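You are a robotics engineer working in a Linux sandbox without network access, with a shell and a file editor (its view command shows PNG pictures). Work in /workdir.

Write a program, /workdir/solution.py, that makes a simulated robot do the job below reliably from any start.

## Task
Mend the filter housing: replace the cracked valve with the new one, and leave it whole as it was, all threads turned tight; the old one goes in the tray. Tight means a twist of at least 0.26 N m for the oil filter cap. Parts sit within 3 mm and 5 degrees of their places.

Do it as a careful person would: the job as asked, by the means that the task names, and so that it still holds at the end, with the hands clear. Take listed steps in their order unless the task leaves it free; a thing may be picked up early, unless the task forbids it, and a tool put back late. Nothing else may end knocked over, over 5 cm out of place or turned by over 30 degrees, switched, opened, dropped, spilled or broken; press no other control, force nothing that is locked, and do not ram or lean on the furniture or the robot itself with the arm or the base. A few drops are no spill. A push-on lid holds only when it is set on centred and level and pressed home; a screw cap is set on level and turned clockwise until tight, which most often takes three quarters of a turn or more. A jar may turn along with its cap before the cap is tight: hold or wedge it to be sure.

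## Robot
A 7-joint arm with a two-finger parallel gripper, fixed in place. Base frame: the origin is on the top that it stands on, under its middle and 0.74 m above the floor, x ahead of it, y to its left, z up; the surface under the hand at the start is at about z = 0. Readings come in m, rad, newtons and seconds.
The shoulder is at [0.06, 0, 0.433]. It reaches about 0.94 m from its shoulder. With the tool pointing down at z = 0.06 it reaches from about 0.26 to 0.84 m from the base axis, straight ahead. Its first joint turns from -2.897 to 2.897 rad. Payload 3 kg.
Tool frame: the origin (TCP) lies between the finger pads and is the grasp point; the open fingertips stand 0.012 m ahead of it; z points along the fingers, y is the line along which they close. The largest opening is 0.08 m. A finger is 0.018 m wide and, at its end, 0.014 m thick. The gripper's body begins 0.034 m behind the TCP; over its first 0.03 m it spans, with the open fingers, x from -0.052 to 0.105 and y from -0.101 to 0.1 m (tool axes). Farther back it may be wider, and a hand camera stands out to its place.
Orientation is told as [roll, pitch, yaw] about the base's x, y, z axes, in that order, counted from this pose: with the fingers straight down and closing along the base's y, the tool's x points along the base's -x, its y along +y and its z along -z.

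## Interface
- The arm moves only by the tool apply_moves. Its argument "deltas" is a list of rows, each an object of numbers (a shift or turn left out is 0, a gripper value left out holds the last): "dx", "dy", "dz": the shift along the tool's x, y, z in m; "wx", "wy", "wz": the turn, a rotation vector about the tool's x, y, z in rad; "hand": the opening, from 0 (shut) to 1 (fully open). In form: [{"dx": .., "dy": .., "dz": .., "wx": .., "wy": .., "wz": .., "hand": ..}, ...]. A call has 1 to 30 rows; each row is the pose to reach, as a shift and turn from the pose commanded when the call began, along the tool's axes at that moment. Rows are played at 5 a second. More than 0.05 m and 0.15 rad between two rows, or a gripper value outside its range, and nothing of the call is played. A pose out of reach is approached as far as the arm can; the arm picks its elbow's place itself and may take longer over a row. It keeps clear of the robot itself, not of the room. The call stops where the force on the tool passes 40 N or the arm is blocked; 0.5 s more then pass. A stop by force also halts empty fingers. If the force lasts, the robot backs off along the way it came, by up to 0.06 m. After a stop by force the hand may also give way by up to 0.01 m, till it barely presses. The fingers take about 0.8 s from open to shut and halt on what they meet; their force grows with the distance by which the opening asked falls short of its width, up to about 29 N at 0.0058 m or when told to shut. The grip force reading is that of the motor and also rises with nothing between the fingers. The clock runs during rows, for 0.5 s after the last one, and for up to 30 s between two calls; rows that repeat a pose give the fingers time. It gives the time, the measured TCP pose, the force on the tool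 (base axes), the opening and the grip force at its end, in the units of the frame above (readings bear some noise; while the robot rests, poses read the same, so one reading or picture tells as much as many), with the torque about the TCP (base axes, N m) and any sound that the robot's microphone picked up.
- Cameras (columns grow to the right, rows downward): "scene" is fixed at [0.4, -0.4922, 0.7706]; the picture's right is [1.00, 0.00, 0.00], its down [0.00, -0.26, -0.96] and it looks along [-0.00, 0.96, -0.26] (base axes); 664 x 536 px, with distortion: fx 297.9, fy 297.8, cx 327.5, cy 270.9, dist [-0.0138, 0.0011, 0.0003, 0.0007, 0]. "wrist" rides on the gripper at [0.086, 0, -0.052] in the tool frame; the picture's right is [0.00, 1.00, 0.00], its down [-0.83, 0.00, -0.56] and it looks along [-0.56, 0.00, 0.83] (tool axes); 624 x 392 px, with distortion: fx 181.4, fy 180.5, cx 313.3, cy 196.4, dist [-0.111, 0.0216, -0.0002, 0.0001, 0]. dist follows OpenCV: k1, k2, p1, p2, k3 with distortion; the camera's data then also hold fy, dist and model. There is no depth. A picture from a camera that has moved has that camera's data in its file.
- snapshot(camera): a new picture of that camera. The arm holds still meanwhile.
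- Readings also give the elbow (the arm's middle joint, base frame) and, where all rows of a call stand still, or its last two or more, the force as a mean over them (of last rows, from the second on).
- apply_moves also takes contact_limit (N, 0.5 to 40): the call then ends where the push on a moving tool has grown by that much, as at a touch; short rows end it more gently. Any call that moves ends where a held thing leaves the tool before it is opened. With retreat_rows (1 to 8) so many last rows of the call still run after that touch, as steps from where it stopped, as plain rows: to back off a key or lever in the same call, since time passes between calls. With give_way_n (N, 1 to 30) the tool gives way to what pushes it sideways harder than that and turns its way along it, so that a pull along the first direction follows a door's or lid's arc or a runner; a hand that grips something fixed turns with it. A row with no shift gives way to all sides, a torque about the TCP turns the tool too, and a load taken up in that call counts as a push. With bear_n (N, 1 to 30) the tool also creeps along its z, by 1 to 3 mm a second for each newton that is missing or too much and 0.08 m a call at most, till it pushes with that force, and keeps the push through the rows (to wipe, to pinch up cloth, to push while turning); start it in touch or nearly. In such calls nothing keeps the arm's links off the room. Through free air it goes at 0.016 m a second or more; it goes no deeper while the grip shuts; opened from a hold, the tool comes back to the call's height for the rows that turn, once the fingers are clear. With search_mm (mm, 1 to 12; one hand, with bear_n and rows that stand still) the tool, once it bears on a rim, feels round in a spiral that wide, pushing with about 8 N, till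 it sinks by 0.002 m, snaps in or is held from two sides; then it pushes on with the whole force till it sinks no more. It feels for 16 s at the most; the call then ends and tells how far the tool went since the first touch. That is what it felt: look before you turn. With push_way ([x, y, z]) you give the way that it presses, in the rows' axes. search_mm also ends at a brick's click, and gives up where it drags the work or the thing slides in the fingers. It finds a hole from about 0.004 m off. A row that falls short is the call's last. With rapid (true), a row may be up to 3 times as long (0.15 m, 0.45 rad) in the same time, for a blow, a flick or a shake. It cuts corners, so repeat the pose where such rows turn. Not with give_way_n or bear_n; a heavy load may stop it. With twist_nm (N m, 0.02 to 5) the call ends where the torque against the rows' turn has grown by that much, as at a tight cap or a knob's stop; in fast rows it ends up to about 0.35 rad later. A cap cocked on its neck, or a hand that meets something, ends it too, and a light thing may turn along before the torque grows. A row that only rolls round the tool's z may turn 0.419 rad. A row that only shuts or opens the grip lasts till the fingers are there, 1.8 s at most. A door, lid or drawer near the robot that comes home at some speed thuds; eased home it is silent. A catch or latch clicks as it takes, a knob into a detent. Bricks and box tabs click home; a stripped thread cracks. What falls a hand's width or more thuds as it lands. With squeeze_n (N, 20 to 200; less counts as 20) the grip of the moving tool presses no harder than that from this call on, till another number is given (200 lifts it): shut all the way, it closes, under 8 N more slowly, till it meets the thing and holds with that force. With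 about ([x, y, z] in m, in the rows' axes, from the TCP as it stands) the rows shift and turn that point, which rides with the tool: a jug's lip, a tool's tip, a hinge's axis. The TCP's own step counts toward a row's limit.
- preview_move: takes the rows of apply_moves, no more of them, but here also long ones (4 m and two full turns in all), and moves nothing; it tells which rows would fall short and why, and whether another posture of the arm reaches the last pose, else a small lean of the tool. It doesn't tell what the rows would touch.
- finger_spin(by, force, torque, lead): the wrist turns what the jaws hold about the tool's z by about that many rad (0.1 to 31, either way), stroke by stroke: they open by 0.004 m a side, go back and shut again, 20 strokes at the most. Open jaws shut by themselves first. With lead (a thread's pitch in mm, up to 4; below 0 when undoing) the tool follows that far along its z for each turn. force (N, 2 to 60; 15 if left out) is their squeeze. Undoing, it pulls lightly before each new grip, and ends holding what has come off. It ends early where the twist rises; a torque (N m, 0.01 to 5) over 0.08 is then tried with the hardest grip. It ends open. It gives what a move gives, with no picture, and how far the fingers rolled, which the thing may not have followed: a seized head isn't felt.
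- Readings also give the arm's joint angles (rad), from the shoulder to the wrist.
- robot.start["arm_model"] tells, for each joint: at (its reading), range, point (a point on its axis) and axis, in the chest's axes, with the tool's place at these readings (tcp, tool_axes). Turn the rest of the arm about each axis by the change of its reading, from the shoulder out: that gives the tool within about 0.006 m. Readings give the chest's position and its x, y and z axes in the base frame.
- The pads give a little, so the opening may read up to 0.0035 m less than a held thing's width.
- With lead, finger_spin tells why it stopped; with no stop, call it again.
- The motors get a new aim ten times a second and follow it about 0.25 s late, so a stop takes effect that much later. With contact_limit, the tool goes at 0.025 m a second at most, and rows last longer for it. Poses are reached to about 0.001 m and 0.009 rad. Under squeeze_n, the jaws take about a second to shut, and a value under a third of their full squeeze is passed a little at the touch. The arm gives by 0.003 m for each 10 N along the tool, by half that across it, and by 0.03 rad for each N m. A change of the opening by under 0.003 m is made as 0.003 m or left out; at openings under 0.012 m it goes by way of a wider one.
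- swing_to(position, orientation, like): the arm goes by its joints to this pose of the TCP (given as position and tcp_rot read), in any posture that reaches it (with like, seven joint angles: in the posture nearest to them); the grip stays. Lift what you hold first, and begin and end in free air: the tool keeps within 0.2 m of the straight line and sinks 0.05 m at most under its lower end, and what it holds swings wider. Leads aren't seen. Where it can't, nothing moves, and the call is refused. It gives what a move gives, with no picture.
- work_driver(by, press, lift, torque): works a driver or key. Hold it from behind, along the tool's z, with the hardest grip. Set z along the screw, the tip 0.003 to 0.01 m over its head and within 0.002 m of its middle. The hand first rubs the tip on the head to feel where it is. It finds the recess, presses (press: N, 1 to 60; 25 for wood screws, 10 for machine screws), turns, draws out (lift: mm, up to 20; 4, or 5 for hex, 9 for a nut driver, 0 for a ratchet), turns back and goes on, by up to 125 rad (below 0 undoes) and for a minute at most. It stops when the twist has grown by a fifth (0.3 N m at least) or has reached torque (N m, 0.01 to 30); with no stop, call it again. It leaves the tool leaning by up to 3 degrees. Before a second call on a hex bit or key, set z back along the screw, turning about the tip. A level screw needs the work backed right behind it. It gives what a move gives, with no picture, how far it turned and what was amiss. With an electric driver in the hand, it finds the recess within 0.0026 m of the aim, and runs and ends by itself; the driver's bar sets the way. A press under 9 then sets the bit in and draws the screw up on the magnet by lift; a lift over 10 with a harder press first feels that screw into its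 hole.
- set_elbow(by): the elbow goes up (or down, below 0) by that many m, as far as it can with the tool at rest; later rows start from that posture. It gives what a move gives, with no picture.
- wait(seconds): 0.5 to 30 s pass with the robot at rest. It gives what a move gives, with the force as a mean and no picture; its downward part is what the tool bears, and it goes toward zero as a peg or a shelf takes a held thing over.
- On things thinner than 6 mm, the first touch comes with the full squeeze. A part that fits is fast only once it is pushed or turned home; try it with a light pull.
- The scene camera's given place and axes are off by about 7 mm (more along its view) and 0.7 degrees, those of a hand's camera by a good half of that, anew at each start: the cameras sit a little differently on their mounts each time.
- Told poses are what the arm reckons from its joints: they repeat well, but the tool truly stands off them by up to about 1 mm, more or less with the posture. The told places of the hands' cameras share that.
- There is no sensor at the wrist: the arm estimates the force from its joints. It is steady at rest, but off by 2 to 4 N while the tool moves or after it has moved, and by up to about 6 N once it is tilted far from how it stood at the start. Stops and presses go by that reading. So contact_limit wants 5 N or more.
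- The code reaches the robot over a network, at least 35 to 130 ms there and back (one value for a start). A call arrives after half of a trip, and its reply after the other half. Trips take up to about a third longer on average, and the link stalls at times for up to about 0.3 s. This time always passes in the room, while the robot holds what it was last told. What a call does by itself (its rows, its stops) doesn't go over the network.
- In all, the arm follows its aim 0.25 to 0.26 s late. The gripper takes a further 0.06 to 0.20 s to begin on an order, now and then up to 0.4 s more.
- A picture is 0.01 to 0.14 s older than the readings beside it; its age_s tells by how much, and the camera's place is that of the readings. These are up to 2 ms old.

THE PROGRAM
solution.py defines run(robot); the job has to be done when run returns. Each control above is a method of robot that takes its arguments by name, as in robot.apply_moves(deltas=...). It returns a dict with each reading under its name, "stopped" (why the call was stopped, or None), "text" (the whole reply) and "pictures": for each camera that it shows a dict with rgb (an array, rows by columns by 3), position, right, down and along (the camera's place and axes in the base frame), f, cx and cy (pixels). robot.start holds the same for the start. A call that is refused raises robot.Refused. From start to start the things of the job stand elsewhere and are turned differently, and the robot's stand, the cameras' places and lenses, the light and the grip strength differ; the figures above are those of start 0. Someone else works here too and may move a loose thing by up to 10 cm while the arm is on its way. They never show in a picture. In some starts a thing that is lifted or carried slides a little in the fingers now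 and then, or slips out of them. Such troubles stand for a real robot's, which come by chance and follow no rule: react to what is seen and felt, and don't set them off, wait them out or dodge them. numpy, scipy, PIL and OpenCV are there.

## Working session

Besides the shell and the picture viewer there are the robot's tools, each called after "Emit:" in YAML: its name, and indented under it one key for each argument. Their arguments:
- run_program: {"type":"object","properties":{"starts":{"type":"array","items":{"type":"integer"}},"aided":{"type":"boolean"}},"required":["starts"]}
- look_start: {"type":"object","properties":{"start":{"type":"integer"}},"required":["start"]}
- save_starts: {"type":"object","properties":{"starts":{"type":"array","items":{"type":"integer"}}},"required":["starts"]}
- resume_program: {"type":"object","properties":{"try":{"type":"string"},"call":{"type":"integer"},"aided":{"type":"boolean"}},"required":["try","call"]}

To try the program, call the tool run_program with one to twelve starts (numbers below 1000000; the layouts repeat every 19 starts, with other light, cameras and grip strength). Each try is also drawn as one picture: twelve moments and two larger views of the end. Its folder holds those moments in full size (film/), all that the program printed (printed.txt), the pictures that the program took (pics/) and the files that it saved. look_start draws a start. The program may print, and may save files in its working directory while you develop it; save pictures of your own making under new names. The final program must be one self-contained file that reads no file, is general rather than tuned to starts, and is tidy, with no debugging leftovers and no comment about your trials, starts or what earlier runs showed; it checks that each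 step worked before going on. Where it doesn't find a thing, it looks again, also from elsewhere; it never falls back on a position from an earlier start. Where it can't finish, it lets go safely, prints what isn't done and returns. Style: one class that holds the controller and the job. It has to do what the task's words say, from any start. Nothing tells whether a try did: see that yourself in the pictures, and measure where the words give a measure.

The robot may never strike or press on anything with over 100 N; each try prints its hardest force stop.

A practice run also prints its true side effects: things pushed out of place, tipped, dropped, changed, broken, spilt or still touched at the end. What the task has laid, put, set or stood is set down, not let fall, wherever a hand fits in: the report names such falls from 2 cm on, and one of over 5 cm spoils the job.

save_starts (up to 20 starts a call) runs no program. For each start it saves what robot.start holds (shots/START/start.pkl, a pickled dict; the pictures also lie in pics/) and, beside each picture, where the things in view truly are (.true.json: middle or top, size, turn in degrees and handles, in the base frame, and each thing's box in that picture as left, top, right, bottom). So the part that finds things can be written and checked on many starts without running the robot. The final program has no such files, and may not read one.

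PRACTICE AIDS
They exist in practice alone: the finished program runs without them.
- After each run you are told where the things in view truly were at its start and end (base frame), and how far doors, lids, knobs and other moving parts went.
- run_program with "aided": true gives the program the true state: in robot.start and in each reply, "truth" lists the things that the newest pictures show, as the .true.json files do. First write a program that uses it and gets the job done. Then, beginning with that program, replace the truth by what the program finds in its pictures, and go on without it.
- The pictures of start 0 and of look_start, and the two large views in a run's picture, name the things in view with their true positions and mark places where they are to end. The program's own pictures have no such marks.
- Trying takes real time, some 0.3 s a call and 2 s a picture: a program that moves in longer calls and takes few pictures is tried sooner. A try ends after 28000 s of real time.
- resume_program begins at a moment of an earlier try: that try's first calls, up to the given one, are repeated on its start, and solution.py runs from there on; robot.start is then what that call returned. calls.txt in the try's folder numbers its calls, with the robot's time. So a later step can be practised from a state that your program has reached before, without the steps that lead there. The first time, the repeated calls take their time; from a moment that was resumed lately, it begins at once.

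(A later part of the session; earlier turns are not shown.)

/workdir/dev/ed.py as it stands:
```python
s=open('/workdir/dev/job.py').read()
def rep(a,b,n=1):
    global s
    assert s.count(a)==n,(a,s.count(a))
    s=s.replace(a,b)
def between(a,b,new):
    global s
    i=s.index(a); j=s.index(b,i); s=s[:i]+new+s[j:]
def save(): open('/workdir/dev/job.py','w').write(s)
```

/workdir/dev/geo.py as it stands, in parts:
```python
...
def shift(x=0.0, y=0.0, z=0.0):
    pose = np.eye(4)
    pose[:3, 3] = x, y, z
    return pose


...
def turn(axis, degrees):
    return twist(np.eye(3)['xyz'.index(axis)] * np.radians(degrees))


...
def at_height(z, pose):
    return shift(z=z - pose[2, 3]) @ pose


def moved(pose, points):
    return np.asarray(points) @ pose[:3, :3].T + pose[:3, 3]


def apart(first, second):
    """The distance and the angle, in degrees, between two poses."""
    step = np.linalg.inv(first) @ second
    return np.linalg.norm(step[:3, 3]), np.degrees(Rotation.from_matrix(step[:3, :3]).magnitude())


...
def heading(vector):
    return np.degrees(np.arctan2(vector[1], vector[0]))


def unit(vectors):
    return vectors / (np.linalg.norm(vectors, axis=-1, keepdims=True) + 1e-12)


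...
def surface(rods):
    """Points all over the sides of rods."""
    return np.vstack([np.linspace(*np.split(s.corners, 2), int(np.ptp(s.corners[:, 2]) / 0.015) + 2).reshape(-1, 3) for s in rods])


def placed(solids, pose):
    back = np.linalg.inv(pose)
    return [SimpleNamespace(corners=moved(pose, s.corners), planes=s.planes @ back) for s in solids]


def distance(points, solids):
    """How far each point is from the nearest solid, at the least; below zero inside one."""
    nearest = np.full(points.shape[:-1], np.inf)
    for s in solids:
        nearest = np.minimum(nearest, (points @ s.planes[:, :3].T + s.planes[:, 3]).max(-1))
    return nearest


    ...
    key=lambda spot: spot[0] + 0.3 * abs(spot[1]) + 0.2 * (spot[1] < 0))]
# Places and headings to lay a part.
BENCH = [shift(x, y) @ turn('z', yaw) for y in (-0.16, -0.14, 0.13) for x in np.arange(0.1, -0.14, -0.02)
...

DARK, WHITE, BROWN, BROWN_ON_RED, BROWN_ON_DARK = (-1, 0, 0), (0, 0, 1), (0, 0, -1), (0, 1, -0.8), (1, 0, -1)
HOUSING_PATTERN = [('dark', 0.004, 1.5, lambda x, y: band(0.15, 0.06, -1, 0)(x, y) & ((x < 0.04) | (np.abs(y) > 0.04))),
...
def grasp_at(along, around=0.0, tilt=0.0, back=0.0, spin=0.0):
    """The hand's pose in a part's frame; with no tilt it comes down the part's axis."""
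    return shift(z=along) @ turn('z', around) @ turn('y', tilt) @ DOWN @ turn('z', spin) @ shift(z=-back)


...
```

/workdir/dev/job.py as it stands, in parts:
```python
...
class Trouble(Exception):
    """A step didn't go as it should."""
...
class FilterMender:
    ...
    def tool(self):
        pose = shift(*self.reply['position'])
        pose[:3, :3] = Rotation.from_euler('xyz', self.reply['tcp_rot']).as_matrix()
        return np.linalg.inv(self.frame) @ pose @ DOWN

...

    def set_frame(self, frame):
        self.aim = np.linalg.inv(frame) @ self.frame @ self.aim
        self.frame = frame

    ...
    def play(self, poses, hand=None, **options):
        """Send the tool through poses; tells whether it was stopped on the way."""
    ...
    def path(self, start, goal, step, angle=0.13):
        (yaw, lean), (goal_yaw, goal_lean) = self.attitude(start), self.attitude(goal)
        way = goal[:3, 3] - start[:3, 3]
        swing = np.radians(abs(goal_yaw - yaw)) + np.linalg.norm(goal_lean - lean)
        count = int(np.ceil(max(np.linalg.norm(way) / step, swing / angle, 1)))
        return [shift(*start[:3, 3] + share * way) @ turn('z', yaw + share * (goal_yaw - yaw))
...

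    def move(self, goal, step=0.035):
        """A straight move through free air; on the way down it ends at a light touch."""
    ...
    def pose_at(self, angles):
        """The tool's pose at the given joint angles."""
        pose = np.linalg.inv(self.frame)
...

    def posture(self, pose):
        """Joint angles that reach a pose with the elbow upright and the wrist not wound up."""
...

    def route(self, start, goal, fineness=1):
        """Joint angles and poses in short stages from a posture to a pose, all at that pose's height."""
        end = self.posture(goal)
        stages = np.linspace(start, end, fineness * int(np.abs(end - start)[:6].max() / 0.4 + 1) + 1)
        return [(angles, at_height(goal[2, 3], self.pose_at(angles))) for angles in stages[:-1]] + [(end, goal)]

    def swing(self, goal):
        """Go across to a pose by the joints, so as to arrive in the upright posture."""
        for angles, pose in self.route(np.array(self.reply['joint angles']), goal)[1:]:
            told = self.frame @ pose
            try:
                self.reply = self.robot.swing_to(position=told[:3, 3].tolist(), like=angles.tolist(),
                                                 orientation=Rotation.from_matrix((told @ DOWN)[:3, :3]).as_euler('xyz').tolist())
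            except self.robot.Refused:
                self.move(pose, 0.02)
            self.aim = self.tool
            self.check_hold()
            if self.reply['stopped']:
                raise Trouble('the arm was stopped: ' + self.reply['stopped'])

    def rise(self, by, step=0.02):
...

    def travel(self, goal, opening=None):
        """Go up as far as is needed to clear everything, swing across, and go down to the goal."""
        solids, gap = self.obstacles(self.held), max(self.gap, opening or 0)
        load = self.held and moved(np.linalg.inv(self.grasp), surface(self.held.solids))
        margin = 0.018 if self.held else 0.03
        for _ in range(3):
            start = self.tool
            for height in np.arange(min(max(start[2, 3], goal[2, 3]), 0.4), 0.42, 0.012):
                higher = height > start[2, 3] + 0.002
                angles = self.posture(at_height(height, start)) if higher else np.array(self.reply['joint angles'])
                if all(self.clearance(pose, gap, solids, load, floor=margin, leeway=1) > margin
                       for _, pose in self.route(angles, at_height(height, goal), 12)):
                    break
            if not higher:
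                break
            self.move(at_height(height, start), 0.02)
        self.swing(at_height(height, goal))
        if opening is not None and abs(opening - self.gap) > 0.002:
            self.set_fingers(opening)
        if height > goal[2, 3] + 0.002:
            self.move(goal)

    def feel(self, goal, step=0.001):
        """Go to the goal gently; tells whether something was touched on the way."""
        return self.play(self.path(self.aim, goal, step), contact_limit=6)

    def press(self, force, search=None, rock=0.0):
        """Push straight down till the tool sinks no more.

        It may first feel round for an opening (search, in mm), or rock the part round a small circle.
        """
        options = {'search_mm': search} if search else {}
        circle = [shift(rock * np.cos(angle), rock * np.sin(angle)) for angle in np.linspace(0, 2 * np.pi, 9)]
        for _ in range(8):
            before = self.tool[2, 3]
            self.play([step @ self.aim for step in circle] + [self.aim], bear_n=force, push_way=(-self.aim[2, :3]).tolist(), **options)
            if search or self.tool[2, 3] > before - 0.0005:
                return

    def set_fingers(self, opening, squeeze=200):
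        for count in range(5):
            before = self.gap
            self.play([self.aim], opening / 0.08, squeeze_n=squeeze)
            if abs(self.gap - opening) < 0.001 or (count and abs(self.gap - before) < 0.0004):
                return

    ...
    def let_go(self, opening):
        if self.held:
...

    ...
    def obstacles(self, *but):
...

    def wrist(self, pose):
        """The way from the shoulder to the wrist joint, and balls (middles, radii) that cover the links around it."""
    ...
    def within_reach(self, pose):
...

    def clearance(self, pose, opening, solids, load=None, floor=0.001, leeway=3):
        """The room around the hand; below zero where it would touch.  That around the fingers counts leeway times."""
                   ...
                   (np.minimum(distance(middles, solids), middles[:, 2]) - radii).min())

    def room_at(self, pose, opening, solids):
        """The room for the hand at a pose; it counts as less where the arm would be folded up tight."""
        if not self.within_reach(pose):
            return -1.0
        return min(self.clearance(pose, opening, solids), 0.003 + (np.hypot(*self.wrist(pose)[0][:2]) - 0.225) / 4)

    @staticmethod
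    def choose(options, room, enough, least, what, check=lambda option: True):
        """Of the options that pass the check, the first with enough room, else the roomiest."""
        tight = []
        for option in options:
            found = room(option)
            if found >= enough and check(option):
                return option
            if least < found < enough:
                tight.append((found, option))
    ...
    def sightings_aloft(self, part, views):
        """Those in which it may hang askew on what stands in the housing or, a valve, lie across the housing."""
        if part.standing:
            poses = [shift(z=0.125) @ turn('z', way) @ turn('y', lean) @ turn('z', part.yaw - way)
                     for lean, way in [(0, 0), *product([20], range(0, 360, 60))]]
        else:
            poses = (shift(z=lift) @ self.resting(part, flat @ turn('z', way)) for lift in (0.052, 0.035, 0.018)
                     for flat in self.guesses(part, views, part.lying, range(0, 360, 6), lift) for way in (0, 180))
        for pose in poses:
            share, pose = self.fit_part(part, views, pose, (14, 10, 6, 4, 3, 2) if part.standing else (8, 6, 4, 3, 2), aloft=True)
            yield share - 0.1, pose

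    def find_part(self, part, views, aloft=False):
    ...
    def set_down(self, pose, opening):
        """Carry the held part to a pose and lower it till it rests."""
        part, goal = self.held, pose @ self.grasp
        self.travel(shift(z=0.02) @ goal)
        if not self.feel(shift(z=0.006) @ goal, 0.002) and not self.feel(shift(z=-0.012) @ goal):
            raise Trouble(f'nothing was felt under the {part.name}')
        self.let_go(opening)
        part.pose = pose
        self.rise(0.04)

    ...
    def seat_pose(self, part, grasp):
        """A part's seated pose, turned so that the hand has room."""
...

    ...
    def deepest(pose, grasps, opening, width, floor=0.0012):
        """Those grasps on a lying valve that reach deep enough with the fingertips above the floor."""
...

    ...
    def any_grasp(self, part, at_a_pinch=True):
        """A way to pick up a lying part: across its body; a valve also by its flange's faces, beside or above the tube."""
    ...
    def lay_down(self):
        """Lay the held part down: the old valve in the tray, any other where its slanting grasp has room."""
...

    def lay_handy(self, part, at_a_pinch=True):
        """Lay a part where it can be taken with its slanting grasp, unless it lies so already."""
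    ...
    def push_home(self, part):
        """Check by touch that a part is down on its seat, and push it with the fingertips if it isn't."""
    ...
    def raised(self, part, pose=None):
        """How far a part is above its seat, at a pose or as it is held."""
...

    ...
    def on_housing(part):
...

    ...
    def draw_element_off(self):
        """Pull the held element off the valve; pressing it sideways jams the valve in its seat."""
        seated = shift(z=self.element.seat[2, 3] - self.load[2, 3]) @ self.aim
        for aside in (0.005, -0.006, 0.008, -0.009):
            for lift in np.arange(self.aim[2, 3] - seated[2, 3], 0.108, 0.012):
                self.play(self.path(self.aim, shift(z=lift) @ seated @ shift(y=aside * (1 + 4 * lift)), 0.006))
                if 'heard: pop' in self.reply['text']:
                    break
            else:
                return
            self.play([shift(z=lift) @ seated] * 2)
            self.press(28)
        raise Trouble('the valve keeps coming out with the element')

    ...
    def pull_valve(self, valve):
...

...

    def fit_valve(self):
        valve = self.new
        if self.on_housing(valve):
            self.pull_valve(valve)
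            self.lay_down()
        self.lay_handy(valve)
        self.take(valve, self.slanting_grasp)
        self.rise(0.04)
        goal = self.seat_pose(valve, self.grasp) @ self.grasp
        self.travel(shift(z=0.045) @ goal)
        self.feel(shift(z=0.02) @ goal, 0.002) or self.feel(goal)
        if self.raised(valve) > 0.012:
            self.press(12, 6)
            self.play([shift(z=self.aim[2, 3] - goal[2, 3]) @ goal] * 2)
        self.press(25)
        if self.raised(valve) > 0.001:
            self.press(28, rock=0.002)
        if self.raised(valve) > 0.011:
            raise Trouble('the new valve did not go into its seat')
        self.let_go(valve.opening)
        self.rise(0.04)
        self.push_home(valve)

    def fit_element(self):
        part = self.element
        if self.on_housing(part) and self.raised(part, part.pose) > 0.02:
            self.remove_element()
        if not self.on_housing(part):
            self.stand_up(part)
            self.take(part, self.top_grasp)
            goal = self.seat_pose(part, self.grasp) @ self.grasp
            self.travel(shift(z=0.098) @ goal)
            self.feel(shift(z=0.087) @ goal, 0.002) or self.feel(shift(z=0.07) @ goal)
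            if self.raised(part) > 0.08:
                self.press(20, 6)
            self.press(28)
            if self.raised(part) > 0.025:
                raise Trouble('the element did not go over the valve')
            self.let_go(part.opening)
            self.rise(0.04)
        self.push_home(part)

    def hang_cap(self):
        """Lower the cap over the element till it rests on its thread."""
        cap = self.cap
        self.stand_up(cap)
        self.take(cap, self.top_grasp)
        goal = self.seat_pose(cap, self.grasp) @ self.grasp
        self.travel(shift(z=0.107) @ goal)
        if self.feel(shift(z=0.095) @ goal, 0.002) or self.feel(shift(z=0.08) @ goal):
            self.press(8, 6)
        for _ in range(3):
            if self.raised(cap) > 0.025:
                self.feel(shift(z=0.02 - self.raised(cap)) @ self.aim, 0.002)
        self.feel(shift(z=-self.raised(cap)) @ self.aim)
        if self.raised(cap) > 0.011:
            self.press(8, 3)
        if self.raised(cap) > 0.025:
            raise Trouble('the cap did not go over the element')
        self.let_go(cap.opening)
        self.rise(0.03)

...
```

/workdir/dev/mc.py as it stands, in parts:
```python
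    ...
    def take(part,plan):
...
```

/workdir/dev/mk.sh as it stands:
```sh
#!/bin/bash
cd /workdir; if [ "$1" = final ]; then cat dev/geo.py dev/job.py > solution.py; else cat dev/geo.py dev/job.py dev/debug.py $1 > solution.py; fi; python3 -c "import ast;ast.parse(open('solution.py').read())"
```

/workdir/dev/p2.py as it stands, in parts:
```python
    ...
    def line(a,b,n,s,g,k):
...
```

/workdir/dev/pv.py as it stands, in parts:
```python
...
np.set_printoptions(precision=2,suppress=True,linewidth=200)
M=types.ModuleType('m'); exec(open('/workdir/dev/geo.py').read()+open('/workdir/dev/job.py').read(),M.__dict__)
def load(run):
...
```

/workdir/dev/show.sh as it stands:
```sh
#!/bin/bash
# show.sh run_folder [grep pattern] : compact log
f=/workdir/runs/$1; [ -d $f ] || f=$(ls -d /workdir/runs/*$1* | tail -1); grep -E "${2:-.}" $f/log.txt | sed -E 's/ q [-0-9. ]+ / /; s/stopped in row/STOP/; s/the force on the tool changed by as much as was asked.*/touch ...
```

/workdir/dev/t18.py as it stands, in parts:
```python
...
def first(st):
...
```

```bash
cd /workdir
cat > dev/t28.py <<'E'
import sys,time; sys.path.insert(0,'dev')
from t18 import *
from itertools import product
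for st in range(19):
    j,p=first(st); v=j.new; j.cap.pose=j.element.pose=j.old.pose=None
    solids=j.obstacles(v)+M.placed(v.solids[1:2],v.pose); out=[]
    for spin,tilts,alongs in ((0,(-70,-75),(.085,)),(180,(-80,-90),(.085,.075,.065))):
        best=(-9,)
        for op in (.036,.028):
          for tilt,along,ar in product(tilts,alongs,(0,10,-10,18,-18)):
            for g,o,w in j.deepest(v.pose,[M.grasp_at(along,ar,tilt,0,spin)],op,.018):
                r=j.room_at(v.pose@g,o,solids)
                if r>best[0]+.001: best=(r,tilt,along,ar,op,g)
        s='%5.0f'%(1000*best[0])+str(best[1:5])
        if best[0]>0:
            try:
                q=j.seat_pose(v,best[5])@best[5]; a=j.posture(q); s+=' seat r%.0f yaw%.0f q7 %.0f q5 %.0f e%.1f'%(1000*j.room_at(q,.04,j.obstacles(v)),M.heading(q[:3,2]),np.degrees(a[6]),np.degrees(a[4]),1000*M.apart(j.pose_at(a),q)[0])
            except M.Trouble: s+=' noseat'
        out.append(s.ljust(68))
    print('%2d'%st,(M.moved(v.pose,[0,0,.05])[:2]*1000).round(),'h%4.0f'%M.heading(v.pose[:3,2]),*out)
E
OMP_NUM_THREADS=1 python3 dev/t28.py
```

```text
 0 [211. 148.] h-150    18(-70, 0.085, 0, 0.036) seat r17 yaw90 q7 -174 q5 83 e0.1           13(-90, 0.075, -10, 0.036) noseat                                
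 1 [177.  50.] h -71   -30(-70, 0.085, 0, 0.036)                                            -27(-90, 0.075, 10, 0.036)                                        
 2 [136. 131.] h  34   -54(-75, 0.085, 0, 0.036)                                            -24(-90, 0.065, 10, 0.036)                                        
 3 [110.  88.] h-125 -1000(-70, 0.085, 0, 0.036)                                            -10(-90, 0.075, 0, 0.036)                                         
 4 [301. 126.] h -28 -1000(-70, 0.085, 0, 0.036)                                          -1000(-80, 0.085, 0, 0.036)                                         
 5 [  85. -139.] h  37   -21(-75, 0.085, 0, 0.036)                                          -1000(-80, 0.085, 0, 0.036)                                         
 6 [157. -25.] h-144 -1000(-70, 0.085, 0, 0.036)                                            -21(-90, 0.065, -18, 0.028)                                       
 7 [182. -14.] h  81   -30(-70, 0.085, 0, 0.036)                                          -1000(-80, 0.085, 0, 0.036)                                         
 8 [140. -97.] h-125 -1000(-70, 0.085, 0, 0.036)                                             20(-80, 0.085, 0, 0.036) seat r10 yaw120 q7 22 q5 52 e0.1        
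 9 [182.  26.] h  93   -24(-75, 0.085, 0, 0.036)                                          -1000(-80, 0.085, 0, 0.036)                                         
10 [234. 137.] h 117 -1000(-70, 0.085, -10, 0.036)                                        -1000(-80, 0.085, 0, 0.036)                                         
11 [193. 143.] h 104 -1000(-70, 0.085, 0, 0.036)                                            -41(-90, 0.065, 0, 0.036)                                         
12 [155. -76.] h-140 -1000(-70, 0.085, 0, 0.036)                                              5(-90, 0.075, -10, 0.036) seat r13 yaw90 q7 18 q5 73 e0.1       
13 [303.  98.] h  -9 -1000(-70, 0.085, 0, 0.036)                                              5(-90, 0.065, 10, 0.028) noseat                                 
14 [ 80. 117.] h 135   -53(-75, 0.085, 0, 0.036)                                            -31(-90, 0.065, -10, 0.036)                                       
15 [256. 147.] h -26 -1000(-70, 0.085, 0, 0.036)                                              4(-80, 0.065, 10, 0.028) noseat                                 
16 [127. -76.] h 152   -27(-75, 0.085, -18, 0.028)                                           -3(-90, 0.065, -18, 0.036)                                       
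17 [146. 112.] h 179   -49(-70, 0.085, 0, 0.036)                                            -35(-90, 0.075, -10, 0.036)                                       
18 [224. 170.] h  18 -1000(-70, 0.085, 0, 0.036)                                          -1000(-80, 0.085, 0, 0.036)                                         
```

```bash
cd /workdir && cat > /tmp/e.py <<'E'
import sys; sys.path.insert(0,'/workdir/dev')
from ed import *
between('    def route(self','    def swing(self','''    def route(self, start, goal, fineness=1):
        """Joint angles and poses in short stages from a posture to a pose, all at that pose's height.

        A load is kept on the straight line wherever the arm reaches it.
        """
        end, origin = self.posture(goal), self.pose_at(start)[:3, 3]
        stages = []
        for share in np.linspace(0, 1, fineness * int(np.abs(end - start)[:6].max() / 0.4 + 1), endpoint=False):
            angles = start + share * (end - start)
            pose = self.pose_at(angles)
            straight = at_height(goal[2, 3], shift(*origin + share * (goal[:3, 3] - origin) - pose[:3, 3]) @ pose)
            stages.append((angles, straight if self.held and self.within_reach(straight) else at_height(goal[2, 3], pose)))
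        return stages + [(end, goal)]

''')
between('    def travel(self','    def feel(self','''    def free_way(self, poses, opening=0):
        """Whether the hand and its load keep well clear of everything at these poses."""
        solids, margin = self.obstacles(self.held), 0.018 if self.held else 0.03
        load = self.held and moved(np.linalg.inv(self.grasp), surface(self.held.solids))
        return all(self.clearance(pose, max(self.gap, opening), solids, load, floor=margin, leeway=1) > margin for pose in poses)

    def travel(self, goal, opening=None):
        """Go up as far as is needed to clear everything, swing across, and go down to the goal."""
        for _ in range(3):
            start = self.tool
            for height in np.arange(min(max(start[2, 3], goal[2, 3]), 0.4), 0.42, 0.012):
                higher = height > start[2, 3] + 0.002
                angles = self.posture(at_height(height, start)) if higher else np.array(self.reply['joint angles'])
                if self.free_way((pose for _, pose in self.route(angles, at_height(height, goal), 12)), opening or 0):
                    break
            if not higher:
                break
            self.move(at_height(height, start), 0.02)
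        self.swing(at_height(height, goal))
        if opening is not None and abs(opening - self.gap) > 0.002:
            self.set_fingers(opening)
        if height > goal[2, 3] + 0.002:
            self.move(goal)

    def low_stretch(self, end, other):
        """How far toward another pose a load that is low at one end of its way can stay so."""
        way, reached = (other[:3, 3] - end[:3, 3]) * [1, 1, 0], end
        if (end @ np.linalg.inv(self.grasp))[2, 3] < 0.065:
            for length in np.arange(0.01, min(np.linalg.norm(way), 0.12), 0.01):
                pose = shift(*length * unit(way)) @ end
                if not (self.within_reach(pose) and self.free_way([pose])):
                    break
                reached = pose
        return reached

    def carry(self, goal):
        """Travel with the load, which is kept low over the table where the way is free."""
        via = self.low_stretch(goal, self.tool)
        onward = self.low_stretch(self.tool, via)
        if apart(self.tool, onward)[0] > 0.015:
            self.move(onward, 0.012)
        self.travel(via)
        if via is not goal:
            self.move(goal, 0.012)

''')
between('    def press(self','    def set_fingers','''    def press(self, force, search=None, rock=0.0, pushes=8):
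        """Push straight down till the tool sinks no more; tells whether something was heard to snap in.

        It may first feel round for an opening (search, in mm), or rock the part round a small circle.
        """
        options, snapped = {'search_mm': search} if search else {}, False
        circle = [shift(rock * np.cos(angle), rock * np.sin(angle)) for angle in np.linspace(0, 2 * np.pi, 9)]
        for _ in range(1 if search else pushes):
            before = self.tool[2, 3]
            self.play([step @ self.aim for step in circle] + [self.aim], bear_n=force, push_way=(-self.aim[2, :3]).tolist(), **options)
            snapped |= self.heard('snap')
            if self.tool[2, 3] > before - 0.0005:
                break
        return snapped

''')
rep("""    def set_frame(self, frame):""","""    def heard(self, sound):
        return any(line.startswith('heard') and sound in line for line in self.reply['text'].splitlines())

    def set_frame(self, frame):""")
rep("if 'heard: pop' in self.reply['text']:","if self.heard('pop'):")
rep("        self.travel(shift(z=0.02) @ goal)\n        if not self.feel","        self.carry(shift(z=0.022) @ goal)\n        if not self.feel")
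between('    def fit_valve(self','    def fit_element','''    def insert_valve(self):
        """Lower the held valve into its seat till it snaps in.

        The fingers centre it one way only, so the seat is sought nearer and farther along the hand.
        """
        goal = self.seat_pose(self.new, self.grasp) @ self.grasp
        self.carry(shift(z=0.045) @ goal)
        for ahead in (0, -0.006, 0.006):
            spot = shift(*ahead * unit(goal[:3, 2] * [1, 1, 0])) @ goal
            self.feel(shift(z=0.02) @ spot, 0.002) or self.feel(shift(z=-0.006) @ spot)
            touch = self.tool[2, 3]
            if ahead or self.raised(self.new) > 0.012:
                if self.press(12, 6):
                    return
                if self.tool[2, 3] > touch - 0.0035 and self.raised(self.new) > 0.011:
                    self.rise(0.01)
                    continue
                self.play([at_height(self.aim[2, 3], spot)] * 2)
            if self.press(25, pushes=2) or self.press(28, rock=0.002, pushes=3):
                return
            self.rise(0.018, 0.002)
        raise Trouble('the new valve did not go into its seat')

    def fit_valve(self):
        valve = self.new
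        if self.on_housing(valve):
            self.pull_valve(valve)
            self.lay_down()
        self.lay_handy(valve)
        self.take(valve, self.slanting_grasp)
        self.rise(0.03)
        self.insert_valve()
        self.press(25, pushes=2)
        self.let_go(valve.opening)
        self.rise(0.04)
        self.push_home(valve)

''')
rep("""            goal = self.seat_pose(part, self.grasp) @ self.grasp
            self.travel(shift(z=0.098) @ goal)
""","""            goal = self.seat_pose(part, self.grasp) @ self.grasp
            self.rise(0.022)
            self.carry(shift(z=0.098) @ goal)
""")
rep("""        self.travel(shift(z=0.107) @ goal)
""","""        self.rise(0.022)
        self.carry(shift(z=0.107) @ goal)
""")
rep("""            yield share - 0.1, pose
""","""            if distance(moved(pose, surface(part.solids)), self.obstacles(part, self.leaflet)).min() < 0.02 * bool(part.standing) + 0.003:
                yield share - 0.1, pose
""")
save()
g=open('/workdir/dev/geo.py').read()
i=g.index("# Places and headings to lay a part."); j=g.index("DARK, WHITE")
g=g[:i]+'''# Places and headings to lay a part: well in from the table's edge first, and so that it wouldn't roll toward that.
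BENCH = [shift(x, y) @ turn('z', yaw) for y in (-0.125, -0.145, -0.16, 0.13) for x in np.arange(0.12, -0.14, -0.02)
         for yaw in (90, 60, 120, 30, 150, 0, 180, -30, -60, -90)]

'''+g[j:]
open('/workdir/dev/geo.py','w').write(g)
E
python3 /tmp/e.py; grep -h "heard" runs/039_*/log.txt | sed 's/.*heard/heard/' | sort | uniq -c; OMP_NUM_THREADS=1 python3 dev/mc.py 1 | cut -c1-170;  dev/show.sh 039_start83 '.' 170 | grep -B7 -m1 'TROUBLE a pose' | grep -v ' fit '; dev/show.sh 039_start81 '.' 190 | grep -B2 'passed its limit'
```

```text
      9 heard: pop
      7 heard: snap
      5 heard: thud
0 cap(-150,140)r14 ele(-70,110)r15 T17 T15 T14 cpu 0
1 T11 new(120,-125)h-60r23 cap(-150,-125)r13 ele(-130,110)r15 T12 T15 T13 cpu 2
2 F4 new(120,-125)h0r20 cap(-90,-195)r13 ele(-150,140)r13 T12 T14 T13 cpu 3
3 T6 new(-80,-125)h-90r18 cap(-150,140)r18 ele(-70,110)r15 T34 T15 T26 cpu 2
4 T10 new(-100,-125)h-60r12 cap(10,140)r32 ele(-150,110)r14 T37 T14 T32 cpu 2
5 T12 new(-60,-145)h-30r13 cap(-130,-195)r15 ele(-150,-125)r7 T15 T12 T15 cpu 4
6 T7 new(60,-160)h0r16 cap(370,20)r60 ele(-70,-195)r6 T21 T16 T69 cpu 5
7 F17 new(0,-145)h180r35 cap(170,110)r35 ele(-150,110)r26 T11 T23 T35 cpu 4
8 F15 new(120,-125)h0r20 cap(-110,-165)r16 ele(70,-195)r40 T12 T59 T16 cpu 2
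9 F7 new(-60,-125)h180r20 cap(-150,110)r13 ele(70,-125)r37 T13 T28 T21 cpu 3
10 F17 new(120,-125)h0r15 cap(-110,-165)r16 ele(-150,110)r16 T12 T33 T16 cpu 2
11 T13 new(-100,-125)h-60r13 cap(-150,140)r29 ele(-70,110)r15 T37 T15 T40 cpu 1
12 F14 new(120,-125)h-30r16 cap(-150,-125)r17 ele(50,110)r13 T12 T13 T17 cpu 2
13 T12 new(120,-125)h-60r19 cap(-90,-165)r13 ele(330,110)r5 T12 T44 T13 cpu 3
14 cap(-130,-125)r13 ele(-150,110)r14 F4 new(60,-160)h90r30 T10 T34 T13 cpu 5
15 cap(-150,110)r17 ele(-70,-125)r14 T2 new(120,-125)h-60r12 T12 T14 T17 cpu 4
16 T15 new(-80,-125)h-90r13 cap(130,-195)r77 ele(70,-125)r16 T31 T16 T77 cpu 3
17 F10 new(-60,-125)h180r21 cap(130,-195)r77 ele(-150,110)r17 T13 T14 T77 cpu 3
18 T13 new(120,-125)h-30r12 cap(-150,140)r14 ele(-70,110)r15 T12 T15 T24 cpu 1
188 move<travel<picture_from t368 p 63.1 -149.6 184.7 F -1 -1 -1 Tz0.19 gap36.3 
189 move<travel<picture_from t372 p 62.6 -149.0 100.4 F -2 -1 -0 Tz0.19 gap36.3 
190 snapshot picture<picture_from<take
   FOUND new valve 99.6 -145.1 13.1 err -0.1 0.7 -0.9 tilt 95/95
191 move<take<fit_valve t375 p 63.1 -148.8 41.3 F -2 1 -0 Tz0.11 gap36.3 
192 feel<take<fit_valve t378 p 62.3 -148.3 27.1 F -2 1 -1 Tz-0.09 gap36.3 out of reach, approached as far as the arm can: row 9 (row 9: joint 6 at its end (1 is at the sh
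   TROUBLE a pose was out of reach
235 feel<hang_cap<fit_cap t481 p -0.2 0.5 196.0 F 0 -1 -1 Tz0.09 gap23.8 
236 feel<hang_cap<fit_cap t483 p -0.4 0.3 181.8 F -0 -1 -1 Tz-0.03 gap23.8 
237 feel<hang_cap<fit_cap t486 p 0.2 -0.2 171.0 F 0 0 -1 Tz0.07 gap23.8 STOP 13: the force on the tool passed its limit at 46 N (the read
```

```bash
cd /workdir && grep -E '^19[0-2] ' runs/039_start83/log.txt | cut -c1-330; python3 - <<'E'
import pickle,numpy as np
s=pickle.load(open('shots/7/start.pkl','rb')); print(np.round(s['arm_model']['range'],2).tolist())
E
grep -hE 'shut_on<take' runs/039_*/log.txt | grep -E 'gap(18|3\.)' | awk '{print $5,$6,$7,$13,$15,$16,$17,$18,$19,$20,$21}' | uniq | awk 'NR%2==1' | head -30
```

```text
190 snapshot picture<picture_from<take
191 move<take<fit_valve t375 p 63.1 -148.8 41.3 F -2 1 -0 Tz0.11 gap36.3 q 0.8 0.8 0.0 2.4 0.0 -0.6 -3.2 
192 feel<take<fit_valve t378 p 62.3 -148.3 27.1 F -2 1 -1 Tz-0.09 gap36.3 q 0.9 0.9 -0.0 2.4 -0.1 -0.6 -3.1  out of reach, approached as far as the arm can: row 9 (row 9: joint 6 at its end (1 is at the shoulder); short by 0.004 m and 0.0 rad)
[[-2.86, 2.86], [-1.73, 1.73], [-2.86, 2.86], [0.1, 3.04], [-2.86, 2.86], [-0.58, 3.12], [-3.65, 2.08]]
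250.0 147.5 18.2 gap3.8 1.2 1.1 0.0 1.5 -0.1 0.4 -1.6
23.4 -155.5 16.4 gap18.3 -0.8 1.4 0.9 2.5 -2.6 0.8 -1.8
-1.8 -162.7 15.6 gap18.0 0.5 0.9 -0.0 1.9 -0.2 0.8 -0.2
116.8 99.6 23.1 gap3.8 1.2 0.9 -0.1 1.9 -0.6 0.4 -1.3
140.1 -160.6 15.7 gap18.2 0.7 1.0 0.0 1.6 -0.1 1.0 -0.1
119.9 -158.9 16.2 gap18.1 -0.9 1.1 0.0 1.4 -0.0 1.0 -0.1
299.2 126.0 19.0 gap18.1 1.0 1.5 0.0 0.8 -0.0 0.6 0.8
105.1 -193.7 20.7 gap18.1 0.5 1.1 0.0 1.4 0.2 1.1 0.0
76.3 -142.0 16.1 gap18.1 0.5 0.9 0.1 2.1 0.3 0.1 -1.1
117.3 -161.4 16.2 gap18.1 0.7 1.1 0.0 1.4 -0.1 1.0 -0.1
98.9 -146.7 18.6 gap18.1 0.5 0.9 0.2 2.2 -0.0 0.1 -3.3
146.0 -60.2 26.9 gap3.9 0.8 1.1 0.1 1.4 0.3 1.1 0.4
62.3 -172.3 15.2 gap18.2 1.1 1.0 -0.3 2.2 -0.3 -0.5 -2.6
```

```bash
cd /workdir && cat > /tmp/e.py <<'E'
import sys; sys.path.insert(0,'/workdir/dev')
from ed import *
between('    def room_at(self','    @staticmethod\n    def choose','''    def room_at(self, pose, opening, solids):
        """The room for the hand at a pose; it counts as less where the arm would be folded up or a joint near its end."""
        if not self.within_reach(pose):
            return -1.0
        room = min(self.clearance(pose, opening, solids), 0.003 + (np.hypot(*self.wrist(pose)[0][:2]) - 0.225) / 4)
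        if room > -0.004 and pose[2, 2] > -0.99:
            room = min(room, 0.1 * np.abs(self.arm.range.T - self.posture(pose)).min() - 0.008)
        return room

''')
save()
g=open('/workdir/dev/geo.py').read()
i=g.index("# Places and headings to lay a part"); j=g.index("DARK, WHITE")
g=g[:i]+'''# Places and headings to lay a part.
BENCH = [shift(x, y) @ turn('z', yaw) for y in (-0.15, -0.165, -0.13, 0.13) for x in np.arange(0.1, -0.14, -0.02)
         for yaw in (0, 180, 30, -30, 60, -60, 90, -90)]

'''+g[j:]
open('/workdir/dev/geo.py','w').write(g)
E
python3 /tmp/e.py; OMP_NUM_THREADS=1 python3 dev/mc.py 1 | cut -c1-170
```

```text
0 cap(-150,140)r14 ele(-70,110)r15 T17 T15 T14 cpu 1
1 T11 new(100,-150)h-60r31 cap(-150,-125)r13 ele(-130,110)r15 T12 T15 T13 cpu 3
2 F4 new(100,-150)h-30r27 cap(-90,-195)r13 ele(-150,140)r13 T12 T14 T13 cpu 4
3 T6 new(60,-150)h-60r17 cap(-150,140)r18 ele(-70,110)r15 T12 T15 T26 cpu 3
4 T10 new(-20,-150)h-60r12 cap(10,140)r32 ele(-150,110)r14 T37 T14 T32 cpu 6
5 T12 new(-60,-150)h-30r15 cap(-130,-195)r15 ele(130,-195)r55 T9 T59 T15 cpu 6
6 T7 new(80,-165)h-30r13 cap(370,20)r60 ele(-70,-195)r6 T12 T16 T69 cpu 11
7 F17 new(-40,-165)h0r17 cap(170,110)r35 ele(-150,110)r26 T23 T23 T35 cpu 7
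8 F15 new(100,-150)h-30r27 cap(-110,-195)r17 ele(-70,-125)r15 T12 T13 T17 cpu 6
9 F7 new(-40,-165)h0r17 cap(-150,110)r13 ele(-130,-125)r13 T19 T13 T21 cpu 7
10 F17 new(60,-150)h-30r12 cap(190,140)r18 ele(-150,110)r16 T20 T33 T26 cpu 4
11 T13 new(-20,-150)h-60r16 cap(-150,140)r29 ele(-70,110)r15 T37 T15 T40 cpu 5
12 F14 new(100,-150)h-30r27 cap(-150,-125)r17 ele(50,110)r13 T12 T13 T17 cpu 3
13 T12 new(100,-150)h-60r27 cap(-90,-165)r13 ele(330,110)r5 T12 T31 T13 cpu 5
14 cap(-130,-125)r13 ele(-150,110)r14 F4 new(60,-165)h90r30 T15 T34 T13 cpu 8
15 cap(-150,110)r17 ele(-70,-125)r14 T2 new(100,-150)h-60r20 T12 T14 T17 cpu 6
16 T15 new(80,-150)h-60r13 cap(-130,-195)r13 ele(-90,-125)r15 T12 T13 T13 cpu 5
17 F10 new(-40,-165)h0r17 cap(-130,-125)r11 ele(-150,110)r17 T13 T14 T24 cpu 7
18 T13 new(100,-150)h-30r14 cap(-150,140)r14 ele(-70,110)r15 T12 T15 T24 cpu 2
```

```bash
cd /workdir && sed -i 's/for y in (-0.15, -0.165, -0.13, 0.13) for x/for y in (-0.16, -0.14, 0.13) for x/' dev/geo.py && OMP_NUM_THREADS=1 python3 dev/mc.py 1 | cut -c1-170; cat > dev/t29.py <<'E'
import sys,time; sys.path.insert(0,'dev')
from t18 import *
for st in (15,6,3,14,2):
    j,p=first(st); v=j.new
    for gone in (0,1):
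        if gone: j.cap.pose=j.element.pose=j.old.pose=None
        try: g,o,w=j.any_grasp(v)
        except M.Trouble as e: print(st,e); continue
        q=v.pose@g; print(st,gone,'w',w,'clear %.1f'%(1000*j.clearance(q,o,j.obstacles(v))),'room %.1f'%(1000*j.room_at(q,o,j.obstacles(v))),j.posture(q),'lean %.0f'%np.degrees(np.arccos(-q[2,2])))
E
OMP_NUM_THREADS=1 python3 dev/t29.py
```

```text
0 cap(-150,140)r14 ele(-70,110)r15 T17 T15 T14 cpu 1
1 T11 new(100,-160)h-30r17 cap(-150,-125)r13 ele(-130,110)r15 T12 T15 T13 cpu 4
2 F4 new(100,-160)h0r23 cap(-90,-195)r13 ele(-150,140)r13 T13 T14 T13 cpu 5
3 T6 new(80,-160)h0r12 cap(-150,140)r18 ele(-70,110)r15 T13 T15 T26 cpu 3
4 T10 new(80,-160)h-30r13 cap(10,140)r32 ele(-150,110)r14 T12 T14 T32 cpu 4
5 T12 new(80,-160)h0r12 cap(-130,-165)r13 ele(-70,-125)r15 T13 T15 T13 cpu 3
6 T7 new(60,-160)h0r16 cap(370,20)r60 ele(-70,-195)r6 T21 T16 T69 cpu 7
7 F17 new(-40,-160)h0r12 cap(170,110)r35 ele(-150,110)r26 T18 T23 T35 cpu 6
8 F15 new(100,-160)h0r23 cap(-110,-195)r17 ele(-70,-125)r15 T13 T13 T17 cpu 5
9 F7 new(-40,-160)h0r12 cap(-150,110)r13 ele(-130,-125)r13 T18 T13 T21 cpu 4
10 F17 new(100,-160)h0r23 cap(-110,-165)r16 ele(-150,110)r16 T13 T33 T16 cpu 3
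11 T13 new(100,-160)h0r20 cap(-150,140)r29 ele(-70,110)r15 T13 T15 T40 cpu 2
12 F14 new(100,-160)h0r23 cap(-150,-125)r17 ele(50,110)r13 T13 T13 T17 cpu 3
13 T12 new(100,-160)h0r20 cap(-90,-165)r13 ele(330,110)r5 T13 T31 T13 cpu 5
14 cap(-130,-125)r13 ele(-150,110)r14 F4 new(60,-160)h90r30 T10 T34 T13 cpu 6
15 cap(-150,110)r17 ele(-70,-125)r14 T2 new(100,-160)h-60r20 T12 T14 T17 cpu 6
16 T15 new(100,-160)h0r18 cap(-130,-195)r13 ele(-90,-125)r15 T13 T13 T13 cpu 4
17 F10 new(-40,-160)h0r12 cap(-130,-125)r11 ele(-150,110)r17 T11 T14 T24 cpu 4
18 T13 new(100,-160)h0r20 cap(-150,140)r14 ele(-70,110)r15 T13 T15 T24 cpu 2
15 0 w 0.018 clear 2.4 room 2.4 [ 1.09  1.38  0.04  0.89  0.38  1.04 -2.61] lean 22
15 1 w 0.018 clear 2.4 room 2.4 [ 1.09  1.38  0.04  0.89  0.38  1.04 -2.61] lean 22
6 0 w 0.018 clear 7.1 room 7.1 [ 0.91  0.92  0.    1.8   0.03  0.73 -0.56] lean 18
6 1 w 0.018 clear 7.1 room 7.1 [ 0.91  0.92  0.    1.8   0.03  0.73 -0.56] lean 18
3 0 w 0.018 clear 6.2 room 6.2 [-0.38  0.99 -0.05  1.67 -0.4   0.64 -0.21] lean 18
3 1 w 0.018 clear 8.2 room 8.2 [-0.38  0.99 -0.05  1.67 -0.4   0.64 -0.21] lean 18
14 0 w 0.004 clear -1.6 room -1.6 [ 1.27  0.95 -0.02  1.72 -0.14  0.45 -0.19] lean 5
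14 1 w 0.004 clear 4.6 room 4.6 [ 1.28  1.04 -0.02  1.54 -0.19  0.8  -0.15] lean 16
2 0 w 0.004 clear 4.4 room 4.4 [ 1.21  0.89 -0.08  1.91 -0.53  0.42 -1.31] lean 16
2 1 w 0.004 clear 4.4 room 4.4 [ 1.21  0.89 -0.08  1.91 -0.53  0.42 -1.31] lean 16
```

```bash
cd /workdir && dev/mk.sh
```

```text
(no output)
```

Emit:
run_program:
  starts: [85,86,87,88,89,90,91,92,93,94,82,83]
  aided: true

```text
start 85: the program ran to its end; ended at 730 s after 364 calls; force stops 0; side effects: none; picture: runs/040_start85/film.png
truly, at the start (base frame, m): new valve middle [0.374, 0.616, 0.013], turned 42.0 degrees; oil filter cap middle [0.265, 0.47, 0.106], turned 45.0 degrees; scrap tray top [0.541, 0.591, 0.004], turned 45.0 degrees
truly, at the end (base frame, m): oil filter cap middle [0.265, 0.47, 0.106], turned 45.0 degrees; cracked valve middle [0.537, 0.594, 0.018], turned 135.0 degrees; scrap tray top [0.541, 0.591, 0.004], turned 45.0 degrees; leaflet middle [0.184, 0.715, 0.133], turned 47.0 degrees; valve holder middle [0.428, 0.675, 0.01], turned 45.0 degrees; tray middle [0.541, 0.591, 0.014], turned 45.0 degrees
calls 364 sim 729.9 cpu 51

start 86: the program ran to its end; ended at 908 s after 444 calls; force stops 1, the hardest at 40 N; side effects: none; picture: runs/040_start86/film.png
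truly, at the start (base frame, m): new valve middle [0.333, 0.732, 0.013], turned 96.0 degrees; oil filter cap middle [0.265, 0.47, 0.106], turned 45.0 degrees; scrap tray top [0.541, 0.591, 0.004], turned 45.0 degrees; leaflet middle [0.009, 0.598, 0.133], turned 40.0 degrees
truly, at the end (base frame, m): oil filter cap middle [0.265, 0.47, 0.106], turned -76.0 degrees; cracked valve middle [0.539, 0.601, 0.017], turned 134.0 degrees; scrap tray top [0.541, 0.591, 0.004], turned 45.0 degrees; leaflet middle [0.009, 0.598, 0.133], turned 40.0 degrees; valve holder middle [0.428, 0.675, 0.01], turned 45.0 degrees; tray middle [0.541, 0.591, 0.014], turned 45.0 degrees
fit_cap: the arm was stopped: stopped in row 4: the force on the tool passed its limit at 40 N (the readings are from after the stop); the commanded pose is now the measured one
fit_cap: the cap slipped out of the fingers
fit_cap: the cap slipped out of the fingers
calls 444 sim 907.7 cpu 80

start 87: the program ran to its end; ended at 673 s after 326 calls; force stops 0; side effects: none; picture: runs/040_start87/film.png
truly, at the start (base frame, m): new valve middle [0.299, 0.706, 0.013], turned 82.0 degrees; oil filter cap middle [0.265, 0.47, 0.106], turned 45.0 degrees; scrap tray top [0.541, 0.591, 0.004], turned 45.0 degrees; leaflet middle [0.085, 0.738, 0.133], turned 43.0 degrees
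truly, at the end (base frame, m): oil filter cap middle [0.265, 0.47, 0.106], turned 45.0 degrees; cracked valve middle [0.544, 0.586, 0.018], turned 135.0 degrees; scrap tray top [0.541, 0.591, 0.004], turned 45.0 degrees; valve holder middle [0.428, 0.675, 0.01], turned 45.0 degrees; leaflet middle [0.085, 0.738, 0.133], turned 43.0 degrees; tray middle [0.541, 0.591, 0.014], turned 45.0 degrees
calls 326 sim 673.2 cpu 35

start 88: the program ran to its end; ended at 761 s after 388 calls; force stops 0; side effects: none; picture: runs/040_start88/film.png
truly, at the start (base frame, m): new valve middle [0.069, -0.674, 0.013], turned -141.0 degrees; oil filter cap middle [0.145, -0.52, 0.106], turned -90.0 degrees; scrap tray top [0.035, -0.8, 0.004], turned -90.0 degrees
truly, at the end (base frame, m): oil filter cap middle [0.145, -0.52, 0.106], turned -91.0 degrees; cracked valve middle [0.041, -0.8, 0.018], turned 0.0 degrees; scrap tray top [0.035, -0.8, 0.004], turned -90.0 degrees; leaflet middle [0.381, -0.434, 0.133], turned -82.0 degrees; valve holder middle [0.175, -0.78, 0.01], turned -90.0 degrees; tray middle [0.035, -0.8, 0.014], turned -90.0 degrees
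fit_cap: the cap slipped out of the fingers
calls 388 sim 761.5 cpu 55

start 89: the program ran to its end; ended at 664 s after 334 calls; force stops 0; side effects: none; picture: runs/040_start89/film.png
truly, at the start (base frame, m): new valve middle [0.681, -0.409, 0.013], turned 15.0 degrees; oil filter cap middle [0.4, -0.265, 0.106], turned -45.0 degrees; scrap tray top [0.52, -0.541, 0.004], turned -45.0 degrees; leaflet middle [0.541, -0.101, 0.133], turned -42.0 degrees
truly, at the end (base frame, m): oil filter cap middle [0.4, -0.265, 0.106], turned -45.0 degrees; cracked valve middle [0.52, -0.538, 0.018], turned 45.0 degrees; scrap tray top [0.52, -0.541, 0.004], turned -45.0 degrees; leaflet middle [0.541, -0.101, 0.133], turned -42.0 degrees; valve holder middle [0.605, -0.428, 0.01], turned -45.0 degrees; tray middle [0.52, -0.541, 0.014], turned -45.0 degrees
calls 334 sim 663.5 cpu 39

start 90: the program ran to its end; ended at 675 s after 327 calls; force stops 0; side effects: none; picture: runs/040_start90/film.png
truly, at the start (base frame, m): new valve middle [0.239, 0.609, 0.013], turned 112.0 degrees; oil filter cap middle [0.265, 0.47, 0.106], turned 45.0 degrees; scrap tray top [0.541, 0.591, 0.004], turned 45.0 degrees; leaflet middle [0.098, 0.691, 0.133], turned 45.0 degrees
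truly, at the end (base frame, m): oil filter cap middle [0.265, 0.47, 0.106], turned 45.0 degrees; cracked valve middle [0.539, 0.59, 0.018], turned 135.0 degrees; scrap tray top [0.541, 0.591, 0.004], turned 45.0 degrees; leaflet middle [0.098, 0.691, 0.133], turned 45.0 degrees; valve holder middle [0.428, 0.675, 0.01], turned 45.0 degrees; tray middle [0.541, 0.591, 0.014], turned 45.0 degrees
calls 327 sim 674.9 cpu 41

start 91: the program ran to its end; ended at 642 s after 323 calls; force stops 0; side effects: none; picture: runs/040_start91/film.png
truly, at the start (base frame, m): new valve middle [0.342, 0.682, 0.013], turned -51.0 degrees; oil filter cap middle [0.265, 0.4, 0.106], turned 45.0 degrees; scrap tray top [0.541, 0.52, 0.004], turned 45.0 degrees; tray middle [0.541, 0.52, 0.014], turned 45.0 degrees; valve holder middle [0.428, 0.605, 0.01], turned 45.0 degrees; leaflet middle [0.055, 0.536, 0.133], turned 27.0 degrees
truly, at the end (base frame, m): oil filter cap middle [0.265, 0.4, 0.106], turned 45.0 degrees; cracked valve middle [0.536, 0.523, 0.018], turned 135.0 degrees; scrap tray top [0.541, 0.52, 0.004], turned 45.0 degrees; leaflet middle [0.055, 0.536, 0.133], turned 27.0 degrees; valve holder middle [0.428, 0.605, 0.01], turned 45.0 degrees; tray middle [0.541, 0.52, 0.014], turned 45.0 degrees
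calls 323 sim 641.8 cpu 40

start 92: the program ran to its end; ended at 695 s after 328 calls; force stops 0; side effects: none; picture: runs/040_start92/film.png
truly, at the start (base frame, m): new valve middle [0.443, 0.472, 0.016], turned -164.0 degrees; oil filter cap middle [0.3, 0.435, 0.106], turned 45.0 degrees; scrap tray top [0.576, 0.555, 0.004], turned 45.0 degrees; leaflet middle [0.158, 0.607, 0.133], turned 36.0 degrees
truly, at the end (base frame, m): oil filter cap middle [0.3, 0.435, 0.106], turned 45.0 degrees; cracked valve middle [0.579, 0.55, 0.018], turned 136.0 degrees; scrap tray top [0.576, 0.555, 0.004], turned 45.0 degrees; leaflet middle [0.158, 0.607, 0.133], turned 36.0 degrees; valve holder middle [0.463, 0.64, 0.01], turned 45.0 degrees; tray middle [0.576, 0.555, 0.014], turned 45.0 degrees
calls 328 sim 694.9 cpu 40

start 93: the program ran to its end; ended at 1077 s after 492 calls; force stops 0; side effects: none; picture: runs/040_start93/film.png
truly, at the start (base frame, m): new valve middle [0.324, 0.616, 0.013], turned -67.0 degrees; oil filter cap middle [0.3, 0.435, 0.106], turned 45.0 degrees; scrap tray top [0.576, 0.555, 0.004], turned 45.0 degrees; leaflet middle [0.147, 0.636, 0.133], turned 43.0 degrees; valve holder middle [0.463, 0.64, 0.01], turned 45.0 degrees
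truly, at the end (base frame, m): oil filter cap middle [0.3, 0.435, 0.106], turned 45.0 degrees; cracked valve middle [0.572, 0.559, 0.018], turned 134.0 degrees; scrap tray top [0.576, 0.555, 0.004], turned 45.0 degrees; leaflet middle [0.147, 0.636, 0.133], turned 43.0 degrees; valve holder middle [0.463, 0.64, 0.01], turned 45.0 degrees; tray middle [0.576, 0.555, 0.014], turned 45.0 degrees
fit_valve: the new valve slipped out of the fingers
fit_cap: the cap slipped out of the fingers
calls 492 sim 1077.0 cpu 183

start 94: the program ran to its end; ended at 864 s after 401 calls; force stops 0; side effects: none; picture: runs/040_start94/film.png
truly, at the start (base frame, m): new valve middle [0.374, 0.676, 0.013], turned 131.0 degrees; oil filter cap middle [0.336, 0.4, 0.106], turned 45.0 degrees; scrap tray top [0.611, 0.52, 0.004], turned 45.0 degrees; leaflet middle [0.075, 0.559, 0.133], turned 47.0 degrees
truly, at the end (base frame, m): oil filter cap middle [0.336, 0.4, 0.106], turned 45.0 degrees; cracked valve middle [0.608, 0.523, 0.018], turned 135.0 degrees; scrap tray top [0.612, 0.52, 0.004], turned 45.0 degrees; leaflet middle [0.075, 0.559, 0.133], turned 47.0 degrees; valve holder middle [0.498, 0.605, 0.01], turned 45.0 degrees; tray middle [0.612, 0.52, 0.014], turned 45.0 degrees
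lay_out_valve: the new valve slipped out of the fingers
fit_valve: the new valve did not go into its seat
calls 401 sim 863.5 cpu 67

start 82: the program ran to its end; ended at 695 s after 353 calls; force stops 0; side effects: none; picture: runs/040_start82/film.png
truly, at the start (base frame, m): new valve middle [0.392, 0.422, 0.016], turned -99.0 degrees; oil filter cap middle [0.265, 0.329, 0.106], turned 45.0 degrees; scrap tray top [0.541, 0.449, 0.004], turned 45.0 degrees; leaflet middle [0.144, 0.517, 0.133], turned 43.0 degrees
truly, at the end (base frame, m): oil filter cap middle [0.265, 0.329, 0.106], turned 45.0 degrees; cracked valve middle [0.535, 0.454, 0.018], turned 135.0 degrees; scrap tray top [0.541, 0.449, 0.004], turned 45.0 degrees; leaflet middle [0.144, 0.517, 0.133], turned 43.0 degrees; valve holder middle [0.428, 0.534, 0.01], turned 45.0 degrees; tray middle [0.541, 0.449, 0.014], turned 45.0 degrees
calls 353 sim 694.6 cpu 40

start 83: the program ran to its end; ended at 809 s after 397 calls; force stops 0; side effects: none; picture: runs/040_start83/film.png
truly, at the start (base frame, m): new valve middle [0.367, 0.552, 0.013], turned 39.0 degrees; oil filter cap middle [0.23, 0.435, 0.106], turned 45.0 degrees; scrap tray top [0.505, 0.555, 0.004], turned 45.0 degrees
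truly, at the end (base frame, m): oil filter element middle [0.23, 0.436, 0.092], turned 16.0 degrees; new valve middle [0.23, 0.435, 0.078], turned 58.0 degrees; oil filter cap middle [0.345, 0.683, 0.035], turned -69.0 degrees; cracked valve middle [0.501, 0.56, 0.018], turned 135.0 degrees; scrap tray top [0.505, 0.555, 0.004], turned 45.0 degrees; leaflet middle [0.108, 0.685, 0.133], turned 44.0 degrees; valve holder middle [0.393, 0.64, 0.01], turned 45.0 degrees; tray middle [0.505, 0.555, 0.014], turned 45.0 degrees
fit_cap: the cap slipped out of the fingers
fit_cap: there is no room to grip the cap
fit_cap: there is no room to grip the cap
fit_cap: there is no room to grip the cap
fit_cap: there is no room to grip the cap
Not done: fit cap
calls 397 sim 809.3 cpu 139
```

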